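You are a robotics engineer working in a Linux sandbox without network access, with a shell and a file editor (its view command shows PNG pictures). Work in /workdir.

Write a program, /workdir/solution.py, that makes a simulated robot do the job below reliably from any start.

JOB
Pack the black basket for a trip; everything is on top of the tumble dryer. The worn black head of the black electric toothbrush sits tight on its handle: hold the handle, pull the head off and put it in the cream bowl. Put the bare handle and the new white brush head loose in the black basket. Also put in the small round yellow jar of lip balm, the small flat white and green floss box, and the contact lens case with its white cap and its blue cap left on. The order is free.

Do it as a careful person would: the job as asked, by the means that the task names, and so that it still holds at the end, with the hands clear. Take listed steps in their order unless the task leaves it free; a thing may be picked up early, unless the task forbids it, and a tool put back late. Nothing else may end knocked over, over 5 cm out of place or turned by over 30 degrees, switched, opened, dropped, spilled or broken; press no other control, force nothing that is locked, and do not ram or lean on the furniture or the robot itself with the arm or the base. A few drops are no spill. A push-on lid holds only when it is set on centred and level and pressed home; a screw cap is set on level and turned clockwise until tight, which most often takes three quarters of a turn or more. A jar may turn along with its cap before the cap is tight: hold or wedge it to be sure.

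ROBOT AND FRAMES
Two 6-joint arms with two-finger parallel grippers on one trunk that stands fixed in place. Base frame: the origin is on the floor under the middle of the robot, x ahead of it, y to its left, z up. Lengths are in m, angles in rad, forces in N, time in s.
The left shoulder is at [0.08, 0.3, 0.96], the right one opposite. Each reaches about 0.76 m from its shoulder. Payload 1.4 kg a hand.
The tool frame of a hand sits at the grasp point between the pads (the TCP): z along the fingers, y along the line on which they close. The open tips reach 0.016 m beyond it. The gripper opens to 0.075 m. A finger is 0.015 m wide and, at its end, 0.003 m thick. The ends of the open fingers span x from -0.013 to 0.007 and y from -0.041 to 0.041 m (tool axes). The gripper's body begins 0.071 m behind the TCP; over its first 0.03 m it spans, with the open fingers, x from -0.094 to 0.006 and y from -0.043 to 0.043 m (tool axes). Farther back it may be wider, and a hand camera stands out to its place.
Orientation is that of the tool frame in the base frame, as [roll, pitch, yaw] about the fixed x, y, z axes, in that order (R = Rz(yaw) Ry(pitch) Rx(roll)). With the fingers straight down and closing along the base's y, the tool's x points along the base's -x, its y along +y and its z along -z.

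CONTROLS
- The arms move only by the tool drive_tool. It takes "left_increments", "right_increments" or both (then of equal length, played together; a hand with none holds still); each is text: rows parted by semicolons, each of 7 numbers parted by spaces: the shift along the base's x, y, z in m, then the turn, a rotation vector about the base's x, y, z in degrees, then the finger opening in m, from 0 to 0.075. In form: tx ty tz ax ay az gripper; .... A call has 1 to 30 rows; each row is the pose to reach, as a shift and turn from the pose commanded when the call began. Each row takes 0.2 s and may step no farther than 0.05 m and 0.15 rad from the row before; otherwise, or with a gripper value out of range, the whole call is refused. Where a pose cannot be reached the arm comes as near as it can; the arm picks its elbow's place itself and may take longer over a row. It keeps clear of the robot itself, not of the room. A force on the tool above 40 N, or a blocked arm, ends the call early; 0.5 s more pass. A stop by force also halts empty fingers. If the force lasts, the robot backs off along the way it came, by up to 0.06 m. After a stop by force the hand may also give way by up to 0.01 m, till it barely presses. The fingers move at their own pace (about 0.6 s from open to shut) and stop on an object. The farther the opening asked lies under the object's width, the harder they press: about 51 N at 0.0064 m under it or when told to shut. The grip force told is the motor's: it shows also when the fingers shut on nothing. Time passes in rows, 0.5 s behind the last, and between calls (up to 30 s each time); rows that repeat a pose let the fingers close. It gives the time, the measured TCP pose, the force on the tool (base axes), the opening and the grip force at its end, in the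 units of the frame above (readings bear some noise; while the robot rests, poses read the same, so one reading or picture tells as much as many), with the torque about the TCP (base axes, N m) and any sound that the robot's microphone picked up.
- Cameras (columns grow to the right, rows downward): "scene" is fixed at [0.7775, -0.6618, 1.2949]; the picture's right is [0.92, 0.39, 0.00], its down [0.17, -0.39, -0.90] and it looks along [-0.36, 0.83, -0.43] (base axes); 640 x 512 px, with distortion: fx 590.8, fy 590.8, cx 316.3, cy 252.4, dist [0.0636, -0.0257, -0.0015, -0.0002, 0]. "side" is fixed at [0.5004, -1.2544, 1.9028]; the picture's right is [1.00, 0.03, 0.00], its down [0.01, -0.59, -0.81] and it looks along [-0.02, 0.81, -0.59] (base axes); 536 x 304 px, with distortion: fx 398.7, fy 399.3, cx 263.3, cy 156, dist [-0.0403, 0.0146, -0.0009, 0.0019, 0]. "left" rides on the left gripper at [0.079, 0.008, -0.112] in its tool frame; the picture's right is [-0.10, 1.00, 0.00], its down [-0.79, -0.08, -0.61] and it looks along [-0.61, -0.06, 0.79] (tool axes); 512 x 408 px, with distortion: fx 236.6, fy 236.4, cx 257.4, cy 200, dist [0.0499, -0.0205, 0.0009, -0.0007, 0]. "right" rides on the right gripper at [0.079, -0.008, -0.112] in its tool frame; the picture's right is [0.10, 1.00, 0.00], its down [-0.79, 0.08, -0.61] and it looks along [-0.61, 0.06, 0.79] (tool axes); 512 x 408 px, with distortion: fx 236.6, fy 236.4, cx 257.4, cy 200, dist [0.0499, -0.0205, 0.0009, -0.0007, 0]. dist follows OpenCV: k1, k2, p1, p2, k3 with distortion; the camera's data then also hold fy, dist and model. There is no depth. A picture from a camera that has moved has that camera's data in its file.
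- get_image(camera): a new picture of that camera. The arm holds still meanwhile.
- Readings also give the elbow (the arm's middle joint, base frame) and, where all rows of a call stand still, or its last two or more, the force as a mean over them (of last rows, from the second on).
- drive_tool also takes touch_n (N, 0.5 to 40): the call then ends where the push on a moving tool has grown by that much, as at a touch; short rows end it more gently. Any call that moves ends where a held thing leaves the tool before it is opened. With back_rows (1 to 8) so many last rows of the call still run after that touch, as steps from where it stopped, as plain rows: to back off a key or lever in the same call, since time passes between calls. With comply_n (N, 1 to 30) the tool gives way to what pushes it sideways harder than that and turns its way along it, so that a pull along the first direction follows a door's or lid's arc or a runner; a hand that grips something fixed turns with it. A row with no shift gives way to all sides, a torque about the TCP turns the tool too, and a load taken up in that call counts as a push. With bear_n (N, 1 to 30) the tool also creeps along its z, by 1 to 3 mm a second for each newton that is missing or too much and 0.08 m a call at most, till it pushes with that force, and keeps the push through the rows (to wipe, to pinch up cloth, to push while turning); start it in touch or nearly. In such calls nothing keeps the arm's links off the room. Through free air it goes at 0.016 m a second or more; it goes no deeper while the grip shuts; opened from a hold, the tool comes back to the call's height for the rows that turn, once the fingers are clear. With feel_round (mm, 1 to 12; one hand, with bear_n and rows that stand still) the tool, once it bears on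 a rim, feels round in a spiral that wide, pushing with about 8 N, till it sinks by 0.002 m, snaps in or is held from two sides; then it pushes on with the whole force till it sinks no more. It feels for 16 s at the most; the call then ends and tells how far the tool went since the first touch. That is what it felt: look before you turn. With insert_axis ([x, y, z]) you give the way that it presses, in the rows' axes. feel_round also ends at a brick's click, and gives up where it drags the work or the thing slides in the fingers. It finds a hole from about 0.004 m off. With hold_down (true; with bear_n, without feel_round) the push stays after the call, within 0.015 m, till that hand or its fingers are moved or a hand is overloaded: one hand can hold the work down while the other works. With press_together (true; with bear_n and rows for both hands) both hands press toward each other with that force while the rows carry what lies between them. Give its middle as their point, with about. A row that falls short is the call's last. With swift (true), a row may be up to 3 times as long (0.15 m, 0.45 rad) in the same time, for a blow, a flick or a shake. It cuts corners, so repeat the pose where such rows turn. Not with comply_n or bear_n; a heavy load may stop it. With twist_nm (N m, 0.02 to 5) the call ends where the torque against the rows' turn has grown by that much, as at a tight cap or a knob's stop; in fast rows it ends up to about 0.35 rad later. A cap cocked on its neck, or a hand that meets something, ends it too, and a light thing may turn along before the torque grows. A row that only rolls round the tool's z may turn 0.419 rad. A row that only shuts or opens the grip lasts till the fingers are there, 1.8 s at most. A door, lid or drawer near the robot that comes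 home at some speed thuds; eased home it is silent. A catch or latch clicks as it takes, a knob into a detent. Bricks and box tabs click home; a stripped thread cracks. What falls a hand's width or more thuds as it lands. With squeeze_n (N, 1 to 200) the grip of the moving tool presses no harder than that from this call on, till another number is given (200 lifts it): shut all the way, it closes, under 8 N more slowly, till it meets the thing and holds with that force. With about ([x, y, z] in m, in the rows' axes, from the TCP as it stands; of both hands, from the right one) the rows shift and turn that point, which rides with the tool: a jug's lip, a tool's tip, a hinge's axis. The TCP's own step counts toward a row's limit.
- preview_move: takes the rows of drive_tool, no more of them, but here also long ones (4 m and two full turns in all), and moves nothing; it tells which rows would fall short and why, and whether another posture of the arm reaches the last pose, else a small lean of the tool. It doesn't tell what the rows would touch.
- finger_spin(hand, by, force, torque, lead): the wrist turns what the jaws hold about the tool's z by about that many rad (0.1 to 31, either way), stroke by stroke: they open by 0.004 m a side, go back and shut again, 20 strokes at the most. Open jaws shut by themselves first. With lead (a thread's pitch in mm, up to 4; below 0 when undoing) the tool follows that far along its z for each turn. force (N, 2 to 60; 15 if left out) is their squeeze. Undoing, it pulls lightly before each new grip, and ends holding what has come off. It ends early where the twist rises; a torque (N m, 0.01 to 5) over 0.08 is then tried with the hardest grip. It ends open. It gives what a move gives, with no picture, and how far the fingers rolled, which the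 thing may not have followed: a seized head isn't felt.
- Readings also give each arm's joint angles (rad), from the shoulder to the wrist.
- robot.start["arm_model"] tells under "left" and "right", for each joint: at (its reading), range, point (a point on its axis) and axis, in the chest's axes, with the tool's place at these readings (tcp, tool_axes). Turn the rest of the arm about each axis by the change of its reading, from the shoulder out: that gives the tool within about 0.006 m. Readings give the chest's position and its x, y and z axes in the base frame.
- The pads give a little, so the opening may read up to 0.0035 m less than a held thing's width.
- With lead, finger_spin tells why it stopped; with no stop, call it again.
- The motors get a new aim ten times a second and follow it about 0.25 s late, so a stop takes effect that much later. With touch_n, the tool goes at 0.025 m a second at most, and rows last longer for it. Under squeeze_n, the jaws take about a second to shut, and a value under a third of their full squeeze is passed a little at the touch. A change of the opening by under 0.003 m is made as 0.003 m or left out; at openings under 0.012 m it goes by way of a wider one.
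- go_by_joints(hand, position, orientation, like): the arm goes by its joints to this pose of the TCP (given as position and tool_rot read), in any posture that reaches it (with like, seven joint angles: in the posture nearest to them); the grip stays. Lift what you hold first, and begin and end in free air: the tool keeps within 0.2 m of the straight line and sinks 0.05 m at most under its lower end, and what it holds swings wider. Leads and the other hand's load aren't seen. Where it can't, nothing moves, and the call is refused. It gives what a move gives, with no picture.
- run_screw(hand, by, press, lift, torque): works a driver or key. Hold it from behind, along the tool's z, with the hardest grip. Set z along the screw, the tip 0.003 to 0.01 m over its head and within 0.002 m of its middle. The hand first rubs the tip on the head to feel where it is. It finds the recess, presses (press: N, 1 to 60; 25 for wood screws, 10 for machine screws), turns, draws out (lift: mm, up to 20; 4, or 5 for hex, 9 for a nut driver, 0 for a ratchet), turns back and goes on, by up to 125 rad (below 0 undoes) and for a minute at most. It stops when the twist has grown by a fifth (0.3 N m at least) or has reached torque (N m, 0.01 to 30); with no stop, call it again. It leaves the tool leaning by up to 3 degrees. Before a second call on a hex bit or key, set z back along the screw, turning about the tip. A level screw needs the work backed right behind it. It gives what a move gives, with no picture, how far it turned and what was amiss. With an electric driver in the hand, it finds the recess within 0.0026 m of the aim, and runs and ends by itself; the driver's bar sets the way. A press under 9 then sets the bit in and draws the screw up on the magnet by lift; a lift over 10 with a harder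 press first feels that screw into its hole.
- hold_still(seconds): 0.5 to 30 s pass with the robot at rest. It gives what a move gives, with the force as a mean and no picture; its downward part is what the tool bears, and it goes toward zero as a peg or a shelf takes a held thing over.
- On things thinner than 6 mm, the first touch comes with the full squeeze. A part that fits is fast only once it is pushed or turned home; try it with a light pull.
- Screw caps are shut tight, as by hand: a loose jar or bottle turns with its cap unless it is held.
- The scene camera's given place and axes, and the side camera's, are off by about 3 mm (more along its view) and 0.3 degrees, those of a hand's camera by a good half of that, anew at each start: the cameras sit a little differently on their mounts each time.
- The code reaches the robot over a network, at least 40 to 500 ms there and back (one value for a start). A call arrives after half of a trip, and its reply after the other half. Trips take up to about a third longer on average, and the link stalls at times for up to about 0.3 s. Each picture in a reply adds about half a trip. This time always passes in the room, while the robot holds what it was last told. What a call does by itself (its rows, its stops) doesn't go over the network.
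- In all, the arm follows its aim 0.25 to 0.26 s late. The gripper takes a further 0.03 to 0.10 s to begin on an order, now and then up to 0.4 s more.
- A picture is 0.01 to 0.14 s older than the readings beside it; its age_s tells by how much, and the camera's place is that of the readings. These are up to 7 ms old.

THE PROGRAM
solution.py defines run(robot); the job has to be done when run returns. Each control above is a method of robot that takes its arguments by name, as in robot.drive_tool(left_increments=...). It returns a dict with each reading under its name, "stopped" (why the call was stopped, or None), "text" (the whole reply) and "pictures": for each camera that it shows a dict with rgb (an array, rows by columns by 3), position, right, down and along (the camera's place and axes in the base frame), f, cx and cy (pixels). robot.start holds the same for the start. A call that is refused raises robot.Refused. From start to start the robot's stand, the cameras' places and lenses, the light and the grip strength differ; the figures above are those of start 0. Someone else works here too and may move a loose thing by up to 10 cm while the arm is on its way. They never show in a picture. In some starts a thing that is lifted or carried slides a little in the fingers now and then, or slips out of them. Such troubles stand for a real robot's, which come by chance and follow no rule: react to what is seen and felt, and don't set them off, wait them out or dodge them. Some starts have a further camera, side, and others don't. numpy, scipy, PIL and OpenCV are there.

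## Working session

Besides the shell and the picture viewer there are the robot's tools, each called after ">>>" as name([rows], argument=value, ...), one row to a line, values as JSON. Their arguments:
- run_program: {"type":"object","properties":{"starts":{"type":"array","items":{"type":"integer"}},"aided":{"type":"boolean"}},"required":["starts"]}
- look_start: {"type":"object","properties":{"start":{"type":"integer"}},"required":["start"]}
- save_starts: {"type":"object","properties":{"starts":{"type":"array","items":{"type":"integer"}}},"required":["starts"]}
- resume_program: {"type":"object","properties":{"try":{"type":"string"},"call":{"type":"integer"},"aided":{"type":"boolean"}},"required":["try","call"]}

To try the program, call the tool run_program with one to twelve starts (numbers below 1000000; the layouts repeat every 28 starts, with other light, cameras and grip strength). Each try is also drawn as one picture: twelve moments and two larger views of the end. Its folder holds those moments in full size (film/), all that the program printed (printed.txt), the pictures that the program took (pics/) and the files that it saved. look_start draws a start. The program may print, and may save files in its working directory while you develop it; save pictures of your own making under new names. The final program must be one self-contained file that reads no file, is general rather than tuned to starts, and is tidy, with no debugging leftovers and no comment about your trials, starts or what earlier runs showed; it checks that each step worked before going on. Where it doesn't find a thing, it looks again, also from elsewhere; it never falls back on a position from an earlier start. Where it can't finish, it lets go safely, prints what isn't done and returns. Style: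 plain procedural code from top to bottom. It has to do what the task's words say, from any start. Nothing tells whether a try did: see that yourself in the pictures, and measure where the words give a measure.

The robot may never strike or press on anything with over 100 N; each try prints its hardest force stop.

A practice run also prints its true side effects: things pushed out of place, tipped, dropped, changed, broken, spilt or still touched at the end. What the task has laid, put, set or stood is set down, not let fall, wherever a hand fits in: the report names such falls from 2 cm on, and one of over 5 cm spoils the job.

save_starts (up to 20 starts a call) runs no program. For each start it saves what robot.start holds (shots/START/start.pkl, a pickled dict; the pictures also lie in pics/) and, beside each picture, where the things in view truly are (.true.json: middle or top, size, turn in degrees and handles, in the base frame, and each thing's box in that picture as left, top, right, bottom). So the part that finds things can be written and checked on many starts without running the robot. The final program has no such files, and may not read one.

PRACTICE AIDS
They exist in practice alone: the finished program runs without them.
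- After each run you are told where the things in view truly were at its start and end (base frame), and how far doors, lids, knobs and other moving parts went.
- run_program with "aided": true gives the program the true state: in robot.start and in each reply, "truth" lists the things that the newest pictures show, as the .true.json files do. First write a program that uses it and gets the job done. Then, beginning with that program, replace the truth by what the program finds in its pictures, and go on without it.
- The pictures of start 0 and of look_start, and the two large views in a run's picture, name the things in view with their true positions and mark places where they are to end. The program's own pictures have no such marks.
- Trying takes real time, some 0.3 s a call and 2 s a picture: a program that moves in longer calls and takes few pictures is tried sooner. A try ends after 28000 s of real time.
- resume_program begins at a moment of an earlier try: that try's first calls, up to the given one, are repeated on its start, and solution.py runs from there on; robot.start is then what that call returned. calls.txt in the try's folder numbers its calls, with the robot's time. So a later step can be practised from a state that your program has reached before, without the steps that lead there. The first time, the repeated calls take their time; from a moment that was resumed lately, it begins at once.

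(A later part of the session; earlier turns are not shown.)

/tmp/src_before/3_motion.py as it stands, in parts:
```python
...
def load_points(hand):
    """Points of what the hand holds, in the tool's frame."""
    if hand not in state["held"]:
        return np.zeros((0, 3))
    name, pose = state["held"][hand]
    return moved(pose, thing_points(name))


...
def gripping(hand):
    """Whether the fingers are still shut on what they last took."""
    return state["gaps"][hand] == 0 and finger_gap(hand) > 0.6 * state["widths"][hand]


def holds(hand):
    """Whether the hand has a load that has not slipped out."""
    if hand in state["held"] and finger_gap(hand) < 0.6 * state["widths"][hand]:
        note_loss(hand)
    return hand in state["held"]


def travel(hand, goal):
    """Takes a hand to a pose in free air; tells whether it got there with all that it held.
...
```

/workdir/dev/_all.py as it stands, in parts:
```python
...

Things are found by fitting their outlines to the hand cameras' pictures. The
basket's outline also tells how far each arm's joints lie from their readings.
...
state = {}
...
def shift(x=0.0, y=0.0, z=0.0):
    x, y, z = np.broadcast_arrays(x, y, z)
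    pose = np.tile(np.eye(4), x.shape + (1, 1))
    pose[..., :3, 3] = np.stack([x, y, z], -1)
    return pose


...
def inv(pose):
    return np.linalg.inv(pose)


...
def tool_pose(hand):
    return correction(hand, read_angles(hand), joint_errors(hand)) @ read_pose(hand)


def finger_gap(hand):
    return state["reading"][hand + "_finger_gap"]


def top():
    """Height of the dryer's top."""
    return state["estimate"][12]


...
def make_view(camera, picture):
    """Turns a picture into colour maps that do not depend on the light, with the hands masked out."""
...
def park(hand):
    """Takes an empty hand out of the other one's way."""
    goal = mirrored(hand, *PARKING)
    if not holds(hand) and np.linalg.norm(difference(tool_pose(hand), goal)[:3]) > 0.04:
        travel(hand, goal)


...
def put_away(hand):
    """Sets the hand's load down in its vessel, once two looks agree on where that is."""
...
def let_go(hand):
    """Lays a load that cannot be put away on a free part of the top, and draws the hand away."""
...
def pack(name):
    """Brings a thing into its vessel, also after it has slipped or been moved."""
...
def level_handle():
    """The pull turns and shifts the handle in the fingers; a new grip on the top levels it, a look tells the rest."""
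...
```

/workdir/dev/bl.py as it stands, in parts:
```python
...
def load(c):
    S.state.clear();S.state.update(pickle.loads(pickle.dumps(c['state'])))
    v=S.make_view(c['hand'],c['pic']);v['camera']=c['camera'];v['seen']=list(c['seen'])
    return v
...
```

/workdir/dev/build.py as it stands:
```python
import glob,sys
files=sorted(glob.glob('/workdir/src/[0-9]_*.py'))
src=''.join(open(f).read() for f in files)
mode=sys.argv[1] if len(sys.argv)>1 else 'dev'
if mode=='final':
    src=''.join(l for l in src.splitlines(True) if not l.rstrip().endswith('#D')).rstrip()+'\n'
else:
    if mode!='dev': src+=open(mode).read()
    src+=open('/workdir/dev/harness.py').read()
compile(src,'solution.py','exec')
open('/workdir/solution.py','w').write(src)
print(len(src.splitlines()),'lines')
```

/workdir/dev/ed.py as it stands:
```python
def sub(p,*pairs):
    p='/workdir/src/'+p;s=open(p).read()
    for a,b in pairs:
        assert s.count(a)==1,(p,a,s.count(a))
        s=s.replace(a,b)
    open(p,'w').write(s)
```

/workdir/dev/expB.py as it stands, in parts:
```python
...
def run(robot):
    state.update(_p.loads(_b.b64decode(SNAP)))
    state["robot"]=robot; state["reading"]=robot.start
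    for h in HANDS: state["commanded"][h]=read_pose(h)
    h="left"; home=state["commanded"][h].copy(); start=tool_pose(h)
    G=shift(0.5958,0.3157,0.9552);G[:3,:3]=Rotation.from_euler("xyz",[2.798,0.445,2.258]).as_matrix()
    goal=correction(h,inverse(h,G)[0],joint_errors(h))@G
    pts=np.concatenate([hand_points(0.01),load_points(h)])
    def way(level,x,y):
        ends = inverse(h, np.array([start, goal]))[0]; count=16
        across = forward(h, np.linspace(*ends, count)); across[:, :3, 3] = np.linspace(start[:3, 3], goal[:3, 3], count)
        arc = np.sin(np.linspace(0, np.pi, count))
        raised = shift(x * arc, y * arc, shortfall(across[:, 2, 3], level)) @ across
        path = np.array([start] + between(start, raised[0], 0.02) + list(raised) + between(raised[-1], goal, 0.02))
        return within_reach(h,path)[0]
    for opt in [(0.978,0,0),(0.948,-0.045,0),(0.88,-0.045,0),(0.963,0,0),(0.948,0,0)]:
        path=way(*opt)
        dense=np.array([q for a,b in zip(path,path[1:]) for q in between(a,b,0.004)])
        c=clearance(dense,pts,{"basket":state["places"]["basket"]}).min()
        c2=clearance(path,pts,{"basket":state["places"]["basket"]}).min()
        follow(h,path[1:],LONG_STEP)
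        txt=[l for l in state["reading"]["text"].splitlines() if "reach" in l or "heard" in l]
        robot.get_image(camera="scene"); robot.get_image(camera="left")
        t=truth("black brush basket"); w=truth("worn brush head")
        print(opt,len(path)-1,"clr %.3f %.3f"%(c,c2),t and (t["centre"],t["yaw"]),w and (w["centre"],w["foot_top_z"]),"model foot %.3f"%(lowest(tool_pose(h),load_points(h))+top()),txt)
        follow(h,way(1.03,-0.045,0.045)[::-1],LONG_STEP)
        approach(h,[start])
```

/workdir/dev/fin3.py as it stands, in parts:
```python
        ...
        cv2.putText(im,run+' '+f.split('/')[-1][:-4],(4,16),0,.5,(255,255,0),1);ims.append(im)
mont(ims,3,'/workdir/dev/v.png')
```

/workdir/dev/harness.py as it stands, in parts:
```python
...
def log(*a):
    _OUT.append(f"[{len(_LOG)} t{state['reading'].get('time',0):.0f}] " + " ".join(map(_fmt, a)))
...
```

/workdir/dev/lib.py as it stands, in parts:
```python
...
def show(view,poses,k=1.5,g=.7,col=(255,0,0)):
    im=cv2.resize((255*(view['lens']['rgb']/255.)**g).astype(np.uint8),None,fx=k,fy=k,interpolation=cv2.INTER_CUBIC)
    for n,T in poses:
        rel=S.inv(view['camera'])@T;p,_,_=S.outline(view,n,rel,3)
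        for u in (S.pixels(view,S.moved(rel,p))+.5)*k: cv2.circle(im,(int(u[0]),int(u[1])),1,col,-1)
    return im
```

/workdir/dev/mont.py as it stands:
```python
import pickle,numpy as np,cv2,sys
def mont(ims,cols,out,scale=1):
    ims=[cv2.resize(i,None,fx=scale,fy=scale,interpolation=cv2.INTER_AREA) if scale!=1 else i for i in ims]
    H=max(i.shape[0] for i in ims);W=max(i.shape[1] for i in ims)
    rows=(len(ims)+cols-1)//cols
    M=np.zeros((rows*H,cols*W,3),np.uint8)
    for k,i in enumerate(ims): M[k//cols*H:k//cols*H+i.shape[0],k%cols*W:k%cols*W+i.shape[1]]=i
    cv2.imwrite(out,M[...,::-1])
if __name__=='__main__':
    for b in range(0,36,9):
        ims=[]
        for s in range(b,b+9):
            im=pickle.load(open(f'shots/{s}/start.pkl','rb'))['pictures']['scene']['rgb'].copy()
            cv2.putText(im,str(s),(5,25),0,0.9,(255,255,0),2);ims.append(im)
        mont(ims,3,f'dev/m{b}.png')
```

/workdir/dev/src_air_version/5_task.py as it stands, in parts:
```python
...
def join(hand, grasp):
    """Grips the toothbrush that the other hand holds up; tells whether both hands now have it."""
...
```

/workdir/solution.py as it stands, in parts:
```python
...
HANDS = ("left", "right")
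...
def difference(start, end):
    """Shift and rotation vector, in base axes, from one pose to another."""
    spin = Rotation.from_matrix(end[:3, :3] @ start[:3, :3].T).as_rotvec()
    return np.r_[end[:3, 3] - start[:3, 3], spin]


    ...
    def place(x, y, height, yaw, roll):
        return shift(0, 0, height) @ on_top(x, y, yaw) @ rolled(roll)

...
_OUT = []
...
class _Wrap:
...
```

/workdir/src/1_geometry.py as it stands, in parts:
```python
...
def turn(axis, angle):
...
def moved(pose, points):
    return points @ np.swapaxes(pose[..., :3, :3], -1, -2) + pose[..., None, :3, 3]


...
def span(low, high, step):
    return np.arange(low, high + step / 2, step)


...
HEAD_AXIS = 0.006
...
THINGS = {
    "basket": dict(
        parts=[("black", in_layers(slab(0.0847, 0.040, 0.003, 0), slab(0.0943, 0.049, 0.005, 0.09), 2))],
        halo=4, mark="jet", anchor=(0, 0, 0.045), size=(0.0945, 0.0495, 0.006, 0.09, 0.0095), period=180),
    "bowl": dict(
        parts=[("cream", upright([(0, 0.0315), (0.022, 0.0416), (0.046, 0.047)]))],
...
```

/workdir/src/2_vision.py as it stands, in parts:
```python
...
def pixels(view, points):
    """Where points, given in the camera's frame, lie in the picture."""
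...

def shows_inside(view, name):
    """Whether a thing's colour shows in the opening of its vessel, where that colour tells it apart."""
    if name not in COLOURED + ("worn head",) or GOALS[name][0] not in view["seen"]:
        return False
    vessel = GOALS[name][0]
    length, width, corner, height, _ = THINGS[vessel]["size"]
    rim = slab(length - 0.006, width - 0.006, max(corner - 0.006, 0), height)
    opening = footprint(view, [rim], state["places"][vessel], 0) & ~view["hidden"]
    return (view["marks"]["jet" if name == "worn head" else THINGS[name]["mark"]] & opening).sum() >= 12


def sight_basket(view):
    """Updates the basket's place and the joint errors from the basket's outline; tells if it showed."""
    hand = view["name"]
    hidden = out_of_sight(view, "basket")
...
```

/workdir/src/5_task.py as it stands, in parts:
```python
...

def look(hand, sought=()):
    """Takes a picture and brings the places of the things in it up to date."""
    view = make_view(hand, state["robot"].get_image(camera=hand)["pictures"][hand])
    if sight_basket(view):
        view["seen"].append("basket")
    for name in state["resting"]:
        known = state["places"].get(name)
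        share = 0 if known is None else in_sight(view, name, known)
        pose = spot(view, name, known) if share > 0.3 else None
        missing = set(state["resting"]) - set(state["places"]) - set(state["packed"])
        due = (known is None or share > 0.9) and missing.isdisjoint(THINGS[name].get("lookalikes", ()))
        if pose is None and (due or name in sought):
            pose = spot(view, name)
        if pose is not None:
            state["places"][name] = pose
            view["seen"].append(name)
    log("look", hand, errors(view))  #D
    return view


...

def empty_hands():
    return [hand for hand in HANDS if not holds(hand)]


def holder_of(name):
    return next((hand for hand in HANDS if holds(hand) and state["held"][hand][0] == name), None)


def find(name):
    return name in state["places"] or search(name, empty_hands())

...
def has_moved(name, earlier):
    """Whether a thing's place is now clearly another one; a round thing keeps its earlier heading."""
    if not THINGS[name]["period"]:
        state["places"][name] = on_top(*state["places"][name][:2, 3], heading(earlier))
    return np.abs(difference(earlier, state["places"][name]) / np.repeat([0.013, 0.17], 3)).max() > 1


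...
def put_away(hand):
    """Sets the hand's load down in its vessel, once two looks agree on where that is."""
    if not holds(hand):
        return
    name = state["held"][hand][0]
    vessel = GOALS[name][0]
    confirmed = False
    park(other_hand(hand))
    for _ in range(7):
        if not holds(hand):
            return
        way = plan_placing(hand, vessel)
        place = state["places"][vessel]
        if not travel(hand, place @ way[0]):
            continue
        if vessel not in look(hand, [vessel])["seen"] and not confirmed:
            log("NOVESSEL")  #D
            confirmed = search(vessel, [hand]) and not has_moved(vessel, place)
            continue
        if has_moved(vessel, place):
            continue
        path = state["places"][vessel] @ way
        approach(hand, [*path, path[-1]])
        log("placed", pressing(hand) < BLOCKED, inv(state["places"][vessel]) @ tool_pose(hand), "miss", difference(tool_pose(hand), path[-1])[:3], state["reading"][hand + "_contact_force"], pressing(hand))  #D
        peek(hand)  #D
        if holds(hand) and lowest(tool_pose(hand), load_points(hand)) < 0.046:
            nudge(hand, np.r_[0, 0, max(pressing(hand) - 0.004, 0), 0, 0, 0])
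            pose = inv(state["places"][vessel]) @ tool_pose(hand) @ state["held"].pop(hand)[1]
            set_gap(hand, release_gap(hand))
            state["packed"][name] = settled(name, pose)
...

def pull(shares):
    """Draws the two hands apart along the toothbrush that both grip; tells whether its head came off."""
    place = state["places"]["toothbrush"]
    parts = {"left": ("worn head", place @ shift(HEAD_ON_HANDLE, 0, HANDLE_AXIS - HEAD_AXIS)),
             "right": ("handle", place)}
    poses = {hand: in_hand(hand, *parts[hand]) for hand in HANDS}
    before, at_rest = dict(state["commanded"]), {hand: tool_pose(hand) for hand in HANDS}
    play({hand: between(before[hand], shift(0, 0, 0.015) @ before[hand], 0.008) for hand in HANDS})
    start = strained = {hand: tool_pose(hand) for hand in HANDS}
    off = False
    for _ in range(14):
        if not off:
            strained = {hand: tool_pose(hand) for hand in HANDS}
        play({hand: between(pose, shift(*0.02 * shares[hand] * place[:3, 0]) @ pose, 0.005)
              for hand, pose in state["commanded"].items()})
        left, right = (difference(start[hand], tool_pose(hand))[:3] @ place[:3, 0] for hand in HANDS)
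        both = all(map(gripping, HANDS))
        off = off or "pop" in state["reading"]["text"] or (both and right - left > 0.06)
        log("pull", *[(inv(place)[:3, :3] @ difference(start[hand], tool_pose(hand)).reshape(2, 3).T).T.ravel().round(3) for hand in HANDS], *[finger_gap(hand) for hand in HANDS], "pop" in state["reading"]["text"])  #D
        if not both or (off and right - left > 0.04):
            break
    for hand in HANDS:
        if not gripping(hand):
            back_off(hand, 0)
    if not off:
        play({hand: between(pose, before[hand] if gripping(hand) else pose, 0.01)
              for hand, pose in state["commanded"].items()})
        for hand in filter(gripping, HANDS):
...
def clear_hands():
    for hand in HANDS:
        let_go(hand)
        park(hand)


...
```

```bash
cd /workdir/dev; grep -v -E "travel|slide" ../runs/050_start106/log.txt | grep -A7 -B6 "HEARD heard: pop" | cut -c1-200; cat > t44.py <<'EOF'
import pickle,sys,glob,numpy as np
from lib import *
for f in sorted(glob.glob('/workdir/runs/0[345]*/log.pkl'))[-45:]:
    try: start,L=pickle.load(open(f,'rb'))
    except Exception: continue
    if 'truth' not in start: continue
    for name,tn in (('worn head','worn brush head'),('new head','new brush head')):
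      for i,(n,k,o,s) in enumerate(L):
        if n!='get_image' or 'held' not in s: continue
        hs=[h for h in s['held'] if s['held'][h][0]==name and k['camera']==h]
        if not hs: continue
        h=hs[0]
        S.state.clear(); S.state.update(s)
        t=[t for t in o.get('truth',[]) if t['name']==tn]
        v=[t for t in o.get('truth',[]) if t['name']==('lather bowl' if name=='worn head' else 'black brush basket') and 'centre' in t]
        if not t or not v: continue
        P=S.tool_pose(h)@s['held'][h][1]@S.shift(0,0,0.0065)
        off=np.r_[s['places']['bowl' if name=='worn head' else 'basket'][:2,3]-v[0]['centre'][:2],S.top()-.85]
        e=np.array(t[0]['centre'])+off-P[:3,3]
        print(f.split('/')[3],name,i,'gap %.1f w %.1f'%(S.finger_gap(h)*1e3,s['widths'][h]*1e3),'true-est in thing frame',(P[:3,:3].T@e*1e3).round(),'est grip x %.1f'%(1e3*S.inv(s['held'][h][1])[0,3]))
        last=1
        break
EOF
python t44.py | sort -k2,2 -s
```

```text
[172 t248] gap 0.0269 55
[174 t251] pull [0.003,-0.002,-0.,-0.012,-0.007,-0.005] [0.006,-0.,0.,0.006,0.037,0.002] 0.0096 0.0269 False
[175 t252] pull [0.012,-0.005,0.001,-0.021,-0.042,-0.01] [0.018,-0.004,0.004,0.012,0.07,0.017] 0.0096 0.0266 False
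[176 t253] pull [0.021,-0.006,0.002,-0.025,-0.083,-0.015] [0.029,-0.005,0.008,0.018,0.104,0.035] 0.0096 0.0266 False
[177 t255] pull [0.031,-0.007,0.003,-0.026,-0.125,-0.019] [0.04,-0.006,0.013,0.026,0.137,0.048] 0.0096 0.0266 False
[178 t256] pull [0.041,-0.008,0.005,-0.03,-0.167,-0.022] [0.052,-0.007,0.017,0.027,0.167,0.066] 0.0096 0.0266 False
[179 t256] HEARD heard: pop
[179 t258] pull [0.,-0.005,0.,-0.021,0.005,-0.007] [0.11,-0.001,0.003,0.011,0.027,0.026] 0.0074 0.0266 True
[179 t258] plan worn head left [0.0035,-0.0005,0.0212] [-5.,45.,-1.,2.] 0.0130
[181 t263] look left  |bowl -6,20 ||held worn  -45,23,-7 y89 t21/122 foot0.923 ||held handl 1,10,8 y100 t9/100 foot0.849
[181 t263] plan worn head left [0.0034,-0.0024,0.0228] [-24.,45.,-6.,3.] 0.0079
[183 t266] look left  |baske 0,5,1 |mug |bowl -5,17 ||held worn  -43,33,-7 y96 t23/122 foot0.916 ||held handl -0,11,8 y100 t9/100 foot0.849
[189 t272] placed True <0.016,-0.006,0.054|-20,45,-6> miss [-0.0012,-0.0005,-0.0019] [-1.1, -0.3, 1.7] 0.0076
[190 t272] peek left  |baske 0,5,1 |bowl -6,18 ||held worn  -44,31,-6 y98 t20/120 foot0.876 ||held handl -0,11,8 y100 t9/100 foot0.849
032_start100 new head 97 gap 9.1 w 9.1 true-est in thing frame [ 1.  3. -4.] est grip x 10.0
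032_start102 new head 96 gap 9.4 w 9.4 true-est in thing frame [ 3.  4. -2.] est grip x 10.4
037_start100 new head 96 gap 9.1 w 9.1 true-est in thing frame [ 1.  3. -3.] est grip x 10.5
037_start102 new head 98 gap 9.4 w 9.4 true-est in thing frame [ 0.  4. -2.] est grip x 11.1
037_start49 new head 97 gap 9.5 w 9.5 true-est in thing frame [-1.  1.  2.] est grip x 12.6
037_start62 new head 100 gap 9.3 w 9.3 true-est in thing frame [ 2.  1. -4.] est grip x 12.5
037_start70 new head 97 gap 9.4 w 9.4 true-est in thing frame [ 1.  3. -3.] est grip x 11.2
037_start73 new head 97 gap 9.4 w 9.4 true-est in thing frame [ 2.  0. -7.] est grip x 12.0
039_start106 new head 85 gap 9.3 w 9.3 true-est in thing frame [ 2.  3. -6.] est grip x 11.5
039_start108 new head 89 gap 9.4 w 9.4 true-est in thing frame [ 2.  0. -2.] est grip x 11.8
050_start105 new head 98 gap 9.2 w 9.2 true-est in thing frame [ 2. -1. -3.] est grip x 12.9
050_start106 new head 99 gap 9.3 w 9.3 true-est in thing frame [-1.  3. -2.] est grip x 9.8
050_start108 new head 99 gap 9.4 w 9.4 true-est in thing frame [ 0.  1. -3.] est grip x 13.1
050_start110 new head 96 gap 9.2 w 9.3 true-est in thing frame [-1.  3. -3.] est grip x 11.9
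050_start112 new head 100 gap 9.0 w 9.2 true-est in thing frame [ 4.  3. -4.] est grip x 10.4
051_start105 new head 100 gap 9.2 w 9.2 true-est in thing frame [ 2.  3. -4.] est grip x 11.3
051_start106 new head 111 gap 9.3 w 9.6 true-est in thing frame [ -2.  -1. -12.] est grip x 10.7
051_start108 new head 112 gap 9.4 w 9.4 true-est in thing frame [ 2. -1. -4.] est grip x 11.3
056_start126 new head 97 gap 9.5 w 9.5 true-est in thing frame [ 0.  3. -3.] est grip x 13.6
056_start134 new head 100 gap 9.5 w 9.5 true-est in thing frame [-0. -0. -4.] est grip x 13.0
056_start137 new head 100 gap 9.5 w 9.5 true-est in thing frame [ 0.  5. -2.] est grip x 11.1
032_start100 worn head 161 gap 9.5 w 9.5 true-est in thing frame [ 7.  5. -6.] est grip x 8.2
032_start102 worn head 161 gap 9.7 w 9.7 true-est in thing frame [13.  2. -0.] est grip x 6.9
037_start100 worn head 161 gap 9.5 w 9.5 true-est in thing frame [10. -3. -7.] est grip x 7.8
037_start102 worn head 164 gap 10.1 w 10.1 true-est in thing frame [ 9.  4. -1.] est grip x 8.5
037_start49 worn head 163 gap 9.7 w 9.9 true-est in thing frame [ 5.  4. -3.] est grip x 9.1
037_start62 worn head 165 gap 9.5 w 9.5 true-est in thing frame [ 8. -7. -2.] est grip x 7.6
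037_start70 worn head 162 gap 9.6 w 9.6 true-est in thing frame [ 7.  6. -4.] est grip x 7.9
037_start73 worn head 163 gap 9.7 w 9.7 true-est in thing frame [17. -0. -7.] est grip x 7.5
039_start106 worn head 143 gap 9.6 w 9.9 true-est in thing frame [ 9. 19.  8.] est grip x 3.2
039_start108 worn head 147 gap 9.7 w 9.7 true-est in thing frame [10.  2. -3.] est grip x 9.2
048_start106 worn head 2 gap 9.0 w 9.9 true-est in thing frame [26. 15.  4.] est grip x 3.2
049_start104 worn head 82 gap 9.4 w 9.4 true-est in thing frame [-4. -2. -2.] est grip x 8.4
049_start105 worn head 199 gap 9.6 w 9.6 true-est in thing frame [ 27.  10. -12.] est grip x 10.0
049_start106 worn head 82 gap 9.3 w 9.3 true-est in thing frame [13. -8. -3.] est grip x 7.6
049_start107 worn head 80 gap 9.4 w 9.1 true-est in thing frame [  2. -17.  -4.] est grip x 5.5
049_start108 worn head 93 gap 9.7 w 9.7 true-est in thing frame [-2. -9. -5.] est grip x 9.0
049_start109 worn head 79 gap 9.6 w 9.6 true-est in thing frame [-0. -8. -1.] est grip x 7.1
050_start105 worn head 181 gap 10.0 w 10.0 true-est in thing frame [-10.  -6.  -9.] est grip x 14.7
050_start106 worn head 180 gap 7.4 w 9.6 true-est in thing frame [ 56.   9. -16.] est grip x 13.5
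050_start108 worn head 181 gap 9.7 w 9.4 true-est in thing frame [18. -1. -3.] est grip x 16.0
050_start110 worn head 176 gap 9.7 w 9.7 true-est in thing frame [ 8.  1. -2.] est grip x 11.9
050_start112 worn head 180 gap 9.6 w 9.7 true-est in thing frame [ 7. -5.  1.] est grip x 15.3
051_start105 worn head 183 gap 9.6 w 9.6 true-est in thing frame [ 6. -4. -2.] est grip x 5.6
051_start106 worn head 192 gap 10.2 w 10.2 true-est in thing frame [-1. -9. -5.] est grip x 6.6
051_start108 worn head 193 gap 9.4 w 9.4 true-est in thing frame [14. -3. -4.] est grip x 8.2
055_start129 worn head 66 gap 9.2 w 9.2 true-est in thing frame [13.  7. -2.] est grip x 8.6
056_start134 worn head 164 gap 9.7 w 9.7 true-est in thing frame [15. -5. 13.] est grip x 8.1
056_start137 worn head 165 gap 9.7 w 9.7 true-est in thing frame [15. -8. -1.] est grip x 4.3
```

```bash
cd /workdir/dev; cat > t45.py <<'EOF'
import pickle,sys,glob,numpy as np
from lib import *
out=[]
for f in sorted(glob.glob('/workdir/runs/0[345]*/log.pkl'))[-60:]:
    try: start,L=pickle.load(open(f,'rb'))
    except Exception: continue
    for i,(n,k,o,s) in enumerate(L):
        if n!='get_image' or 'held' not in s: continue
        hs=[h for h in s['held'] if s['held'][h][0]=='worn head' and k['camera']==h]
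        if hs: out.append((f.split('/')[3],i,hs[0],o,s))
pickle.dump(out,open('worn.pkl','wb'))
print(len(out),len({o[0] for o in out}))
EOF
python t45.py; cat > t46.py <<'EOF'
import pickle,sys,numpy as np
from lib import *
D=pickle.load(open('worn.pkl','rb'))
seen=set();ims=[]
for run,i,h,o,s in D:
    if run in seen: continue
    seen.add(run)
    S.state.clear(); S.state.update(s)
    v=S.make_view(h,o['pictures'][h])
    im=show(v,[('worn head',S.tool_pose(h)@s['held'][h][1])],k=2,g=.6)[220:500,440:640].copy()
    cv2.putText(im,run.replace('start','')+' %.1f'%(S.finger_gap(h)*1e3),(2,14),0,.5,(255,255,0),1); ims.append(im)
mont(ims[-32:],8,'/workdir/dev/v.png')
EOF
python t46.py
```

```text
67 28
```

View /workdir/dev/v.png

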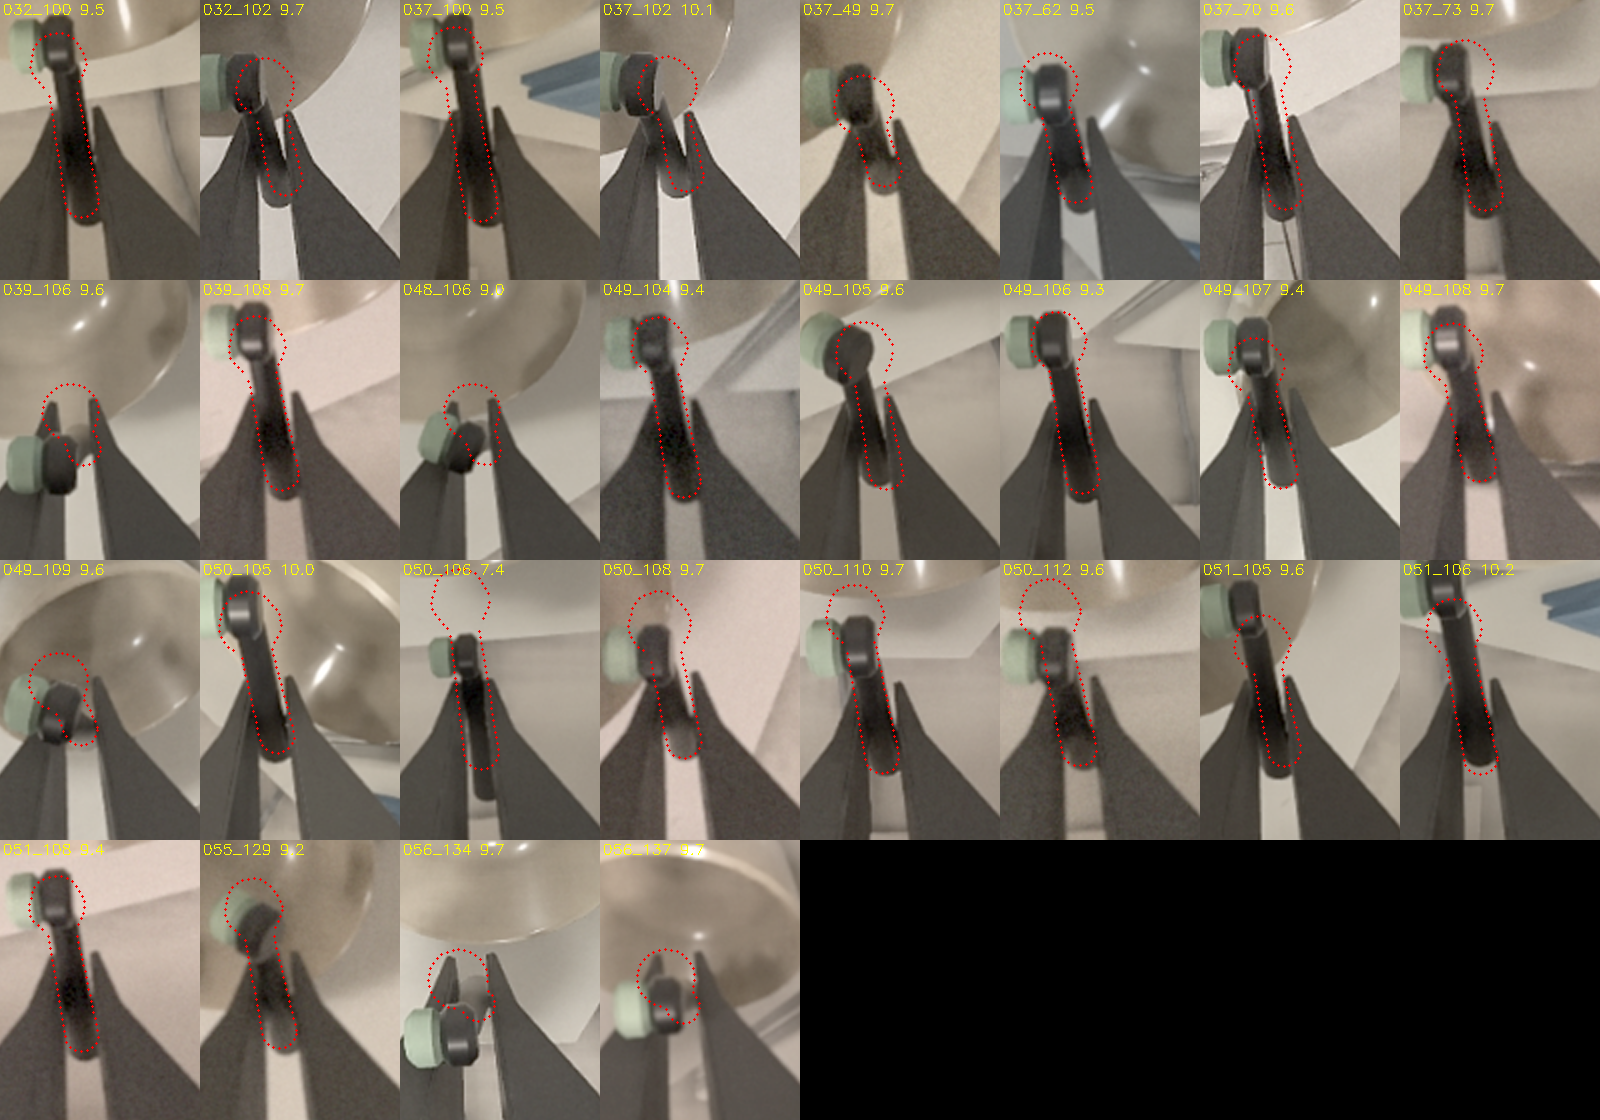

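```bash
cd /workdir/dev; python - <<'EOF'
from ed import sub
sub('2_vision.py',('''def shows_inside(view, name):''','''def sight_head(view):
    """Corrects how the worn head sits in the fingers: its taper tells how far it slid, its bristles how it tilted."""
    hand = view["name"]
    pose = state["held"][hand][1]
    pivot = moved(pose, np.array([[inv(pose)[0, 3], 0, HEAD_AXIS]]))[0]
    thinning = state["widths"][hand] - finger_gap(hand)
    if thinning > 0.0005:
        pose, state["widths"][hand] = pose @ shift(thinning / STEM_TAPER), finger_gap(hand)
    tilts = span(-0.7, 0.7, 0.01)
    options = shift(*pivot) @ turn("y", tilts) @ shift(*-pivot) @ pose
    to_camera = inv(view["camera"]) @ tool_pose(hand)
    expected = pixels(view, moved(to_camera @ options, np.array([THINGS["worn head"]["anchor"]])))
    _, _, sizes, centres = cv2.connectedComponentsWithStats(view["marks"]["mint"].astype(np.uint8))
    tufts = centres[(sizes[:, cv2.CC_STAT_AREA] > 80) & (sizes[:, cv2.CC_STAT_AREA] < 1000)]
    misses = np.hypot(*np.moveaxis((expected - tufts) / [10, 2], -1, 0)) + 3 * np.abs(tilts)[:, None]
    log("tuft", tufts, misses.min(initial=99), thinning)  #D
    if misses.min(initial=np.inf) < 5:
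        pose = options[misses.min(1).argmin()]
    state["held"][hand] = ("worn head", pose)


def shows_inside(view, name):'''))
sub('1_geometry.py',('''TIP = [''','''STEM_TAPER = 0.083
TIP = ['''))
EOF
cat > t47.py <<'EOF'
import pickle,sys,numpy as np
from lib import *
S.log=lambda *a: None
D=pickle.load(open('worn.pkl','rb'))
seen=set();ims=[]
for run,i,h,o,s in D:
    S.state.clear(); S.state.update(pickle.loads(pickle.dumps(s)))
    v=S.make_view(h,o['pictures'][h])
    P0=S.tool_pose(h)@S.state['held'][h][1]
    S.sight_head(v)
    P=S.tool_pose(h)@S.state['held'][h][1]
    S.sight_head(v)
    P2=S.tool_pose(h)@S.state['held'][h][1]
    t=[t for t in o.get('truth',[]) if t['name']=='worn brush head']
    ts=np.degrees(np.arcsin(np.clip((t[0]['foot_top_z'][1]-t[0]['foot_top_z'][0]-.012)/.08,0,1))) if t else np.nan
    n,_,st,c=cv2.connectedComponentsWithStats(v['marks']['mint'].astype(np.uint8))
    print(run,i,'slope before %.0f after %.0f again %.0f true %.0f'%(*[np.degrees(np.arcsin(Q[2,0])) for Q in (P0,P,P2)],ts),'dz %.0f > %.0f'%tuple(1e3*(S.moved(Q,np.array([[0,0,.006]]))[0,2]-S.top()+.85-t[0]['centre'][2]) for Q in (P0,P)) if t else '',[int(a) for a in st[1:,4] if a>40])
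    if run in seen: continue
    seen.add(run)
    im=show(v,[('worn head',P)],k=2,g=.6)[220:500,440:640].copy()
    cv2.putText(im,run.replace('start','')+' %.1f'%(S.finger_gap(h)*1e3),(2,14),0,.5,(255,255,0),1); ims.append(im)
mont(ims[-32:],8,'/workdir/dev/v.png')
EOF
python t47.py
```

```text
032_start100 161 slope before 21 after 27 again 27 true 29 dz 3 > 2 [375]
032_start100 168 slope before 19 after 19 again 19 true 27 dz 2 > 2 []
032_start102 161 slope before -13 after -12 again -12 true 15 dz 2 > 2 [386]
032_start102 163 slope before -20 after -18 again -18 true 22 dz 6 > 6 [378]
032_start102 169 slope before -25 after -24 again -24 true 27 dz 3 > 3 [415]
037_start100 161 slope before 22 after 27 again 27 true 28 dz 2 > 2 [395, 1568, 117]
037_start100 167 slope before 21 after 21 again 21 true 28 dz 2 > 2 [1560]
037_start102 164 slope before -18 after -16 again -16 true 22 dz 1 > 1 [413]
037_start102 166 slope before -15 after -12 again -12 true 20 dz 2 > 1 [500, 1781, 80]
037_start102 172 slope before -21 after -18 again -18 true 24 dz -1 > -2 [492, 1448]
037_start49 163 slope before -16 after -14 again -14 true 18 dz 1 > 1 [437]
037_start49 169 slope before -20 after -18 again -18 true 21 dz 1 > 0 [447]
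037_start62 165 slope before -11 after -14 again -14 true 16 dz -2 > -1 [484, 1835]
037_start62 172 slope before -16 after -21 again -21 true 20 dz -4 > -4 [480, 842, 46]
037_start70 162 slope before 20 after 22 again 22 true 28 dz -0 > -1 [363]
037_start70 165 slope before 17 after 21 again 21 true 24 dz 1 > 0 [430, 2335, 142]
037_start70 172 slope before 15 after 15 again 15 true 22 dz -0 > -0 [2391, 74, 77]
037_start73 163 slope before 16 after 15 again 15 true 20 dz 1 > 1 [435]
037_start73 165 slope before -14 after -16 again -16 true 17 dz 4 > 4 [450]
037_start73 171 slope before -24 after -27 again -27 true 27 dz 1 > 1 [519]
039_start106 143 slope before -26 after -42 again -42 true 40 dz -7 > -6 [440]
039_start106 145 slope before -25 after -43 again -43 true 37 dz -6 > -5 [492]
039_start108 147 slope before 15 after 20 again 20 true 24 dz -0 > -1 [414, 84]
048_start106 2 slope before -25 after -32 again -32 true 39 dz 3 > -2 [325]
048_start106 8 slope before -24 after -28 again -28 true 38 dz 2 > -3 [325]
048_start106 14 slope before -24 after -27 again -27 true 38 dz 2 > -3 [322]
048_start106 20 slope before -24 after -27 again -27 true 38 dz 3 > -2 [329]
048_start106 26 slope before -24 after -26 again -26 true 38 dz 2 > -2 [335]
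049_start104 82 slope before 18 after 20 again 20 true 24 dz 3 > 3 [376]
049_start104 88 slope before 18 after 18 again 18 true 24 dz 3 > 3 []
049_start105 199 slope before 15 after 19 again 19 true 20 dz 3 > 2 [375]
049_start105 201 slope before 23 after 25 again 25 true 28 dz 3 > 2 [371]
049_start105 207 slope before 14 after 14 again 14 true 18 dz 1 > 1 []
049_start106 82 slope before 25 after 25 again 25 true 30 dz -4 > -4 [363]
049_start106 88 slope before 18 after 13 again 13 true 24 dz -4 > -3 [88]
049_start107 80 slope before -20 after -12 again -12 true 21 dz 10 > 10 [1431, 45, 383]
049_start107 82 slope before -22 after -14 again -14 true 23 dz 10 > 9 [48, 1633, 46, 433]
049_start107 89 slope before -24 after -18 again -18 true 26 dz 11 > 10 [1615, 447]
049_start108 93 slope before -13 after -9 again -9 true 17 dz -1 > -2 [160, 513, 1544]
049_start108 99 slope before -15 after -12 again -12 true 18 dz -3 > -3 [522, 309, 84]
049_start109 79 slope before -26 after -32 again -32 true 35 dz 2 > 3 [869, 434]
049_start109 85 slope before -26 after -32 again -32 true 34 dz 1 > 2 [471]
050_start105 181 slope before -9 after -5 again -5 true 9 dz 2 > 1 [507, 1236]
050_start105 183 slope before -13 after -8 again -8 true 13 dz 4 > 3 [454]
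050_start105 189 slope before -15 after -11 again -11 true 16 dz 2 > 1 [388]
050_start106 180 slope before 21 after 37 again 37 true 33 dz -6 > 7 [196]
050_start106 182 slope before 22 after 35 again 35 true 33 dz -6 > 6 [212]
050_start106 189 slope before 19 after 31 again 31 true 31 dz -5 > 6 [172]
050_start108 181 slope before -11 after -16 again -16 true 19 dz 6 > 7 [478]
050_start108 188 slope before -20 after -25 again -25 true 28 dz 5 > 6 [388]
050_start110 176 slope before 19 after 9 again 9 true 14 dz -1 > 1 [452]
050_start110 182 slope before 18 after 3 again 3 true 14 dz -1 > 2 [204]
050_start112 180 slope before 16 after 5 again 5 true 14 dz -3 > -0 [434]
050_start112 187 slope before 15 after -0 again -0 true 13 dz -3 > 1 [256]
051_start105 183 slope before -9 after 2 again 2 true 7 dz 5 > 4 [403]
051_start105 189 slope before -16 after -7 again -7 true 11 dz 3 > 2 [237]
051_start106 192 slope before 23 after 42 again 42 true 27 dz 4 > 2 [534, 1386]
051_start106 199 slope before 17 after 17 again 17 true 20 dz 2 > 2 [1794]
051_start108 193 slope before 23 after 24 again 24 true 28 dz -2 > -2 [406, 109]
051_start108 199 slope before 16 after 16 again 16 true 22 dz -1 > -1 []
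055_start129 66 slope before -19 after -21 again -21 true 26 dz 3 > 4 [385]
055_start129 72 slope before -21 after -23 again -23 true 28 dz 3 > 3 [421]
056_start134 164 slope before -22 after -39 again -39 true 33 dz -7 > -5 [517]
056_start134 166 slope before -27 after -43 again -43 true 38 dz -6 > -4 [520]
056_start134 173 slope before -26 after -42 again -42 true 36 dz -4 > -3 [504]
056_start137 165 slope before -25 after -34 again -34 true 34 dz 5 > 6 [510]
056_start137 172 slope before -24 after -34 again -34 true 33 dz 5 > 6 [516]
```

View /workdir/dev/v.png

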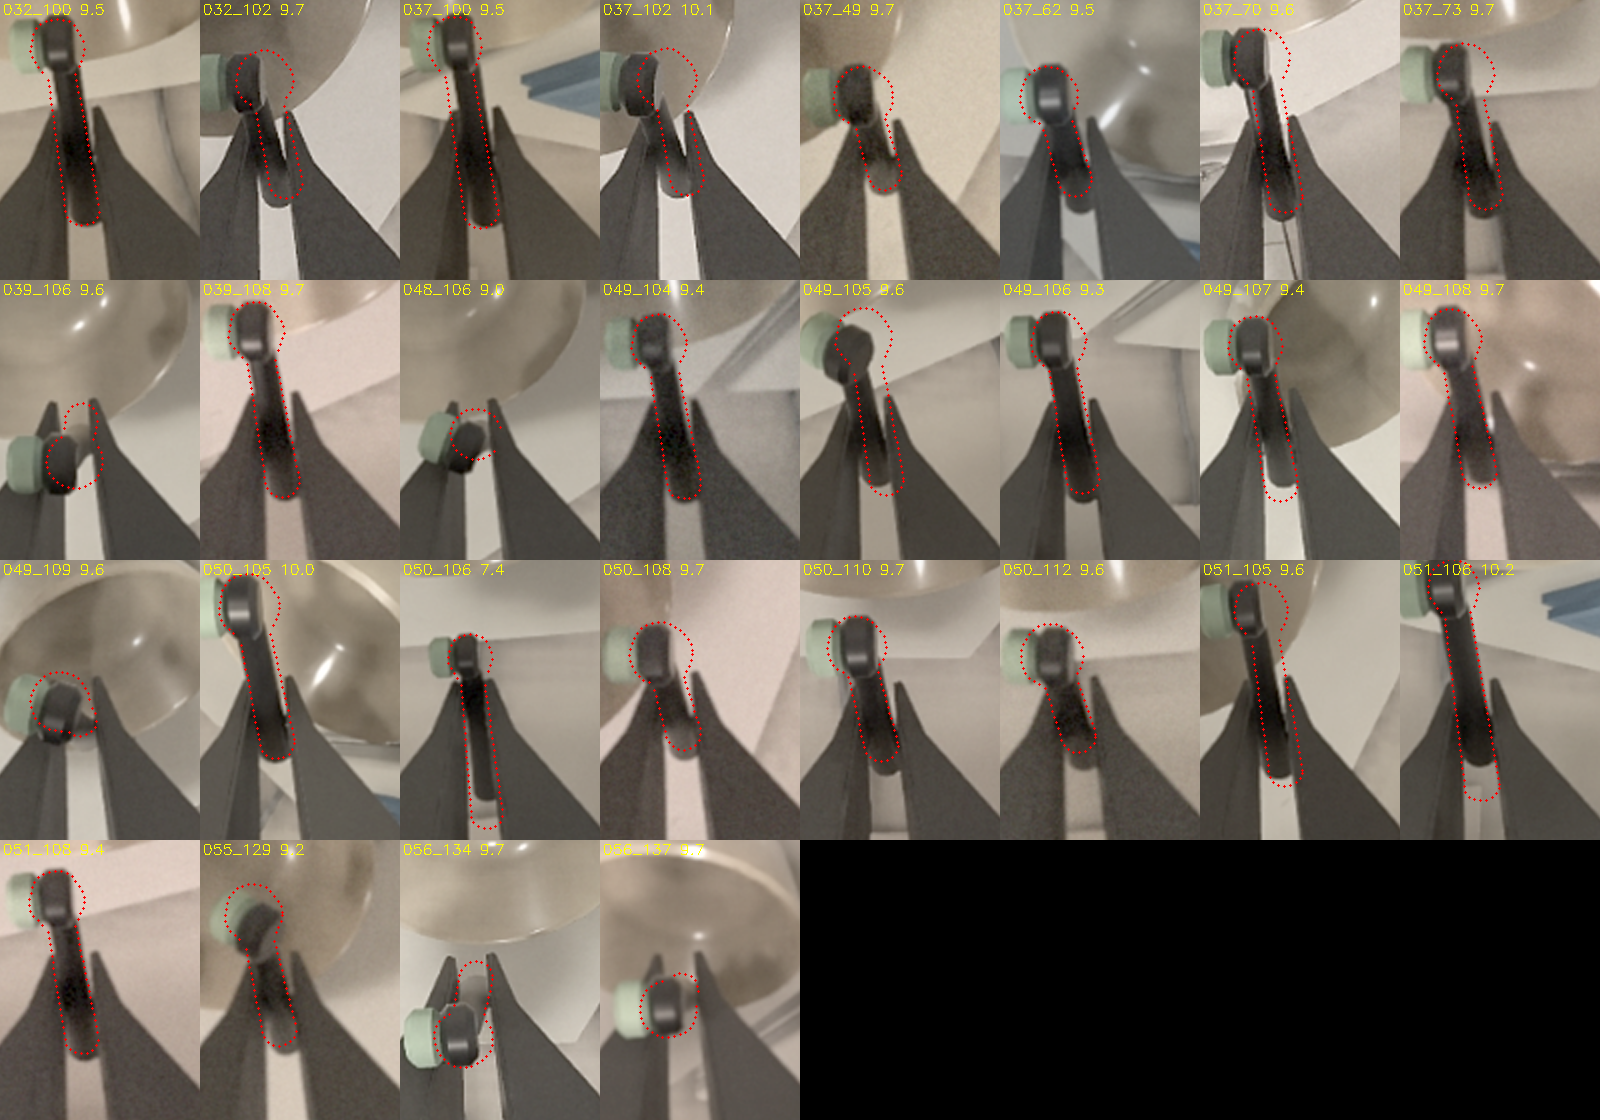

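```bash
cd /workdir/dev; cat > t48.py <<'EOF'
import pickle,sys,numpy as np,inspect
from lib import *
S.log=lambda *a: None
D=pickle.load(open('worn.pkl','rb'))
src=inspect.getsource(S.sight_head)
for back in (None,0,0.01,0.02,0.03):
    if back is not None: exec(src.replace("[[inv(pose)[0, 3], 0","[[inv(pose)[0, 3]+%f, 0"%back),S.__dict__)
    E=[];seen={}
    for run,i,h,o,s in D:
        if run in seen: continue
        seen[run]=1
        S.state.clear(); S.state.update(pickle.loads(pickle.dumps(s)))
        v=S.make_view(h,o['pictures'][h])
        sg=np.sign((S.tool_pose(h)@S.state['held'][h][1])[2,0])
        if back is not None: S.sight_head(v)
        P=S.tool_pose(h)@S.state['held'][h][1]
        t=[t for t in o.get('truth',[]) if t['name']=='worn brush head']
        if not t: continue
        ts=sg*(np.degrees(np.arcsin(np.clip((t[0]['foot_top_z'][1]-t[0]['foot_top_z'][0]-.012)/.08,0,1)))-3)
        E.append([np.degrees(np.arcsin(P[2,0]))-ts,1e3*(S.moved(P,np.array([[0,0,.006]]))[0,2]-S.top()+.85-t[0]['centre'][2])])
    E=np.array(E); print(back,'rms',np.sqrt((E**2).mean(0)).round(1),'max',np.abs(E).max(0).round(1))
EOF
python t48.py
```

```text
None rms [5.  3.9] max [11.  10.4]
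0 rms [5.  3.7] max [18.4  9.7]
0.01 rms [3.7 3.4] max [14.4  8.9]
0.02 rms [3.1 3.3] max [11.6  8.4]
0.03 rms [3.  3.4] max [9.9 8.5]
```

```bash
cd /workdir/dev; python - <<'EOF'
from ed import sub
sub('2_vision.py',("""np.array([[inv(pose)[0, 3], 0, HEAD_AXIS]]))[0]""","""np.array([[inv(pose)[0, 3] + 0.025, 0, HEAD_AXIS]]))[0]"""))
sub('3_motion.py',("""finger_gap(hand) > 0.6 * state["widths"][hand]""","""finger_gap(hand) > state["widths"][hand] / 2"""),
("""finger_gap(hand) < 0.6 * state["widths"][hand]""","""finger_gap(hand) < state["widths"][hand] / 2"""))
sub('5_task.py',('''        view["seen"].append("basket")
''','''        view["seen"].append("basket")
    if holder_of("worn head") == hand:
        sight_head(view)
'''),
('''def look(hand, sought=()):
    """Takes a picture and brings the places of the things in it up to date."""''','''def empty_hands():
    return [hand for hand in HANDS if not holds(hand)]


def holder_of(name):
    return next((hand for hand in HANDS if holds(hand) and state["held"][hand][0] == name), None)


def look(hand, sought=()):
    """Takes a picture and brings the places of the things in it up to date."""'''),
('''    return False


def empty_hands():
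    return [hand for hand in HANDS if not holds(hand)]


def holder_of(name):
    return next((hand for hand in HANDS if holds(hand) and state["held"][hand][0] == name), None)

''','''    return False

'''),
('''    """Sets the hand's load down in its vessel, once two looks agree on where that is."""''','''    """Sets the hand's load down in its vessel, once two looks agree on where both are."""'''),
('''        place = state["places"][vessel]
        if not travel(hand, place @ way[0]):''','''        place, load = state["places"][vessel], load_points(hand)
        if not travel(hand, place @ way[0]):'''),
('''        if has_moved(vessel, place):
            continue
        path''','''        if not holds(hand) or has_moved(vessel, place) or np.abs(load_points(hand) - load).max() > 0.006:
            continue
        path'''),
('''    """Draws the two hands apart along the toothbrush that both grip; tells whether its head came off."""
''','''    """Draws the two hands apart along the toothbrush that both grip; tells whether its head came off.

    It is off when it pops, or when the hands have parted by more than their fingers could slide.
    """
'''),
('''        left, right = (difference(start[hand], tool_pose(hand))[:3] @ place[:3, 0] for hand in HANDS)
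        both = all(map(gripping, HANDS))
        off = off or "pop" in state["reading"]["text"] or (both and right - left > 0.06)
''','''        both = all(map(gripping, HANDS))
        off = off or "pop" in state["reading"]["text"] or (both and parted(start, place[:3, 0]) > 0.13)
'''),
('''        if not both or (off and right - left > 0.04):''','''        if not both or (off and parted(strained, place[:3, 0]) > 0.04):'''),
('''def pull(shares):''','''def parted(earlier, axis):
    """How far the hands have moved apart along an axis since they stood at these poses."""
    left, right = (difference(earlier[hand], tool_pose(hand))[:3] @ axis for hand in HANDS)
    return right - left


def pull(shares):'''))
EOF
cd ..; python dev/build.py; awk 'length>120 && !/#D$/' src/*.py | head; cat > dev/expE.py <<'EOF'

import pickle as _p2
def run(robot):
    start0, L = _p2.load(open(_RESUME[0], 'rb'))
    w = _Wrap(robot)
    state.clear(); state.update(L[_RESUME[1]][3]); state["robot"] = w; state["reading"] = dict(state["reading"], **robot.start)
    try:
        _continue()
        clear_hands()
    except Exception:
        print(_tb.format_exc()[-900:]); _OUT.append(_tb.format_exc())
    log("packed", list(state["packed"]))
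    open('log.txt', 'w').write("\n".join(_OUT) + "\n")
    _pk.dump((robot.start, _LOG), open('log.pkl', 'wb'))
EOF
ls dev/*.py | xargs grep -l "log.pkl" | xargs grep -l "def run" ; grep -n "" runs/056_start126/calls.txt | sed -n 152,157p; grep -v travel runs/048_start106/log.txt | head -3; tail -25 runs/048_start106/solution.py | head -0; grep -n -A22 "^def do_job" runs/048_start106/solution.py | tail -30 | cut -c1-160
```

```text
1821 lines
dev/expE.py
dev/harness.py
152:152 236.4 s drive_tool
153:153 236.6 s get_image
154:154 237.9 s drive_tool
155:155 238.9 s drive_tool
156:156 240.4 s drive_tool
157:157 241.8 s drive_tool
cpu 1
1670:def do_job():
1671-    if not survey():
1672-        return
1673-    for name in ("floss", "lip balm", "lens case", "new head"):
1674-        pack(name)
1675-    if find("bowl") and take_apart():
1676-        put_away("left")
1677-        let_go("left")
1678-        park("left")
1679-        level_handle()
1680-        pack("handle")
1681-        pack("worn head")
1682-    check_packed()
1683-
1684-
1685-def clear_hands():
1686-    for hand in HANDS:
1687-        let_go(hand)
1688-        park(hand)
1689-
1690-
1691-def run(robot):
1692-    begin(robot)
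```

```bash
cd /workdir; cp runs/056_start126/log.pkl /tmp/l126.pkl; cat dev/expE.py > /tmp/e.py; cat >> /tmp/e.py <<'EOF'
_RESUME = ('/workdir/runs/056_start126/log.pkl', 153)
def _continue():
    state["widths"]["left"] = finger_gap("left")
    if pull({"left": -0.0688, "right": 0.9312}):
        put_away("left"); let_go("left"); park("left"); level_handle(); pack("handle"); pack("worn head")
EOF
python - <<'EOF'
import pickle,base64,zlib,numpy as np
start,L=pickle.load(open('/tmp/l126.pkl','rb'))
s=dict(L[153][3]); s['reading']={k:v for k,v in s['reading'].items() if k not in('pictures','truth')}
b=base64.b64encode(zlib.compress(pickle.dumps(s))).decode()
t=open('/tmp/e.py').read().replace("    start0, L = _p2.load(open(_RESUME[0], 'rb'))\n","    import base64, zlib\n").replace("L[_RESUME[1]][3]","_p2.loads(zlib.decompress(base64.b64decode(%r)))"%b)
open('/tmp/e2.py','w').write(t)
EOF
python dev/build.py /tmp/e2.py
```

```text
1840 lines
```

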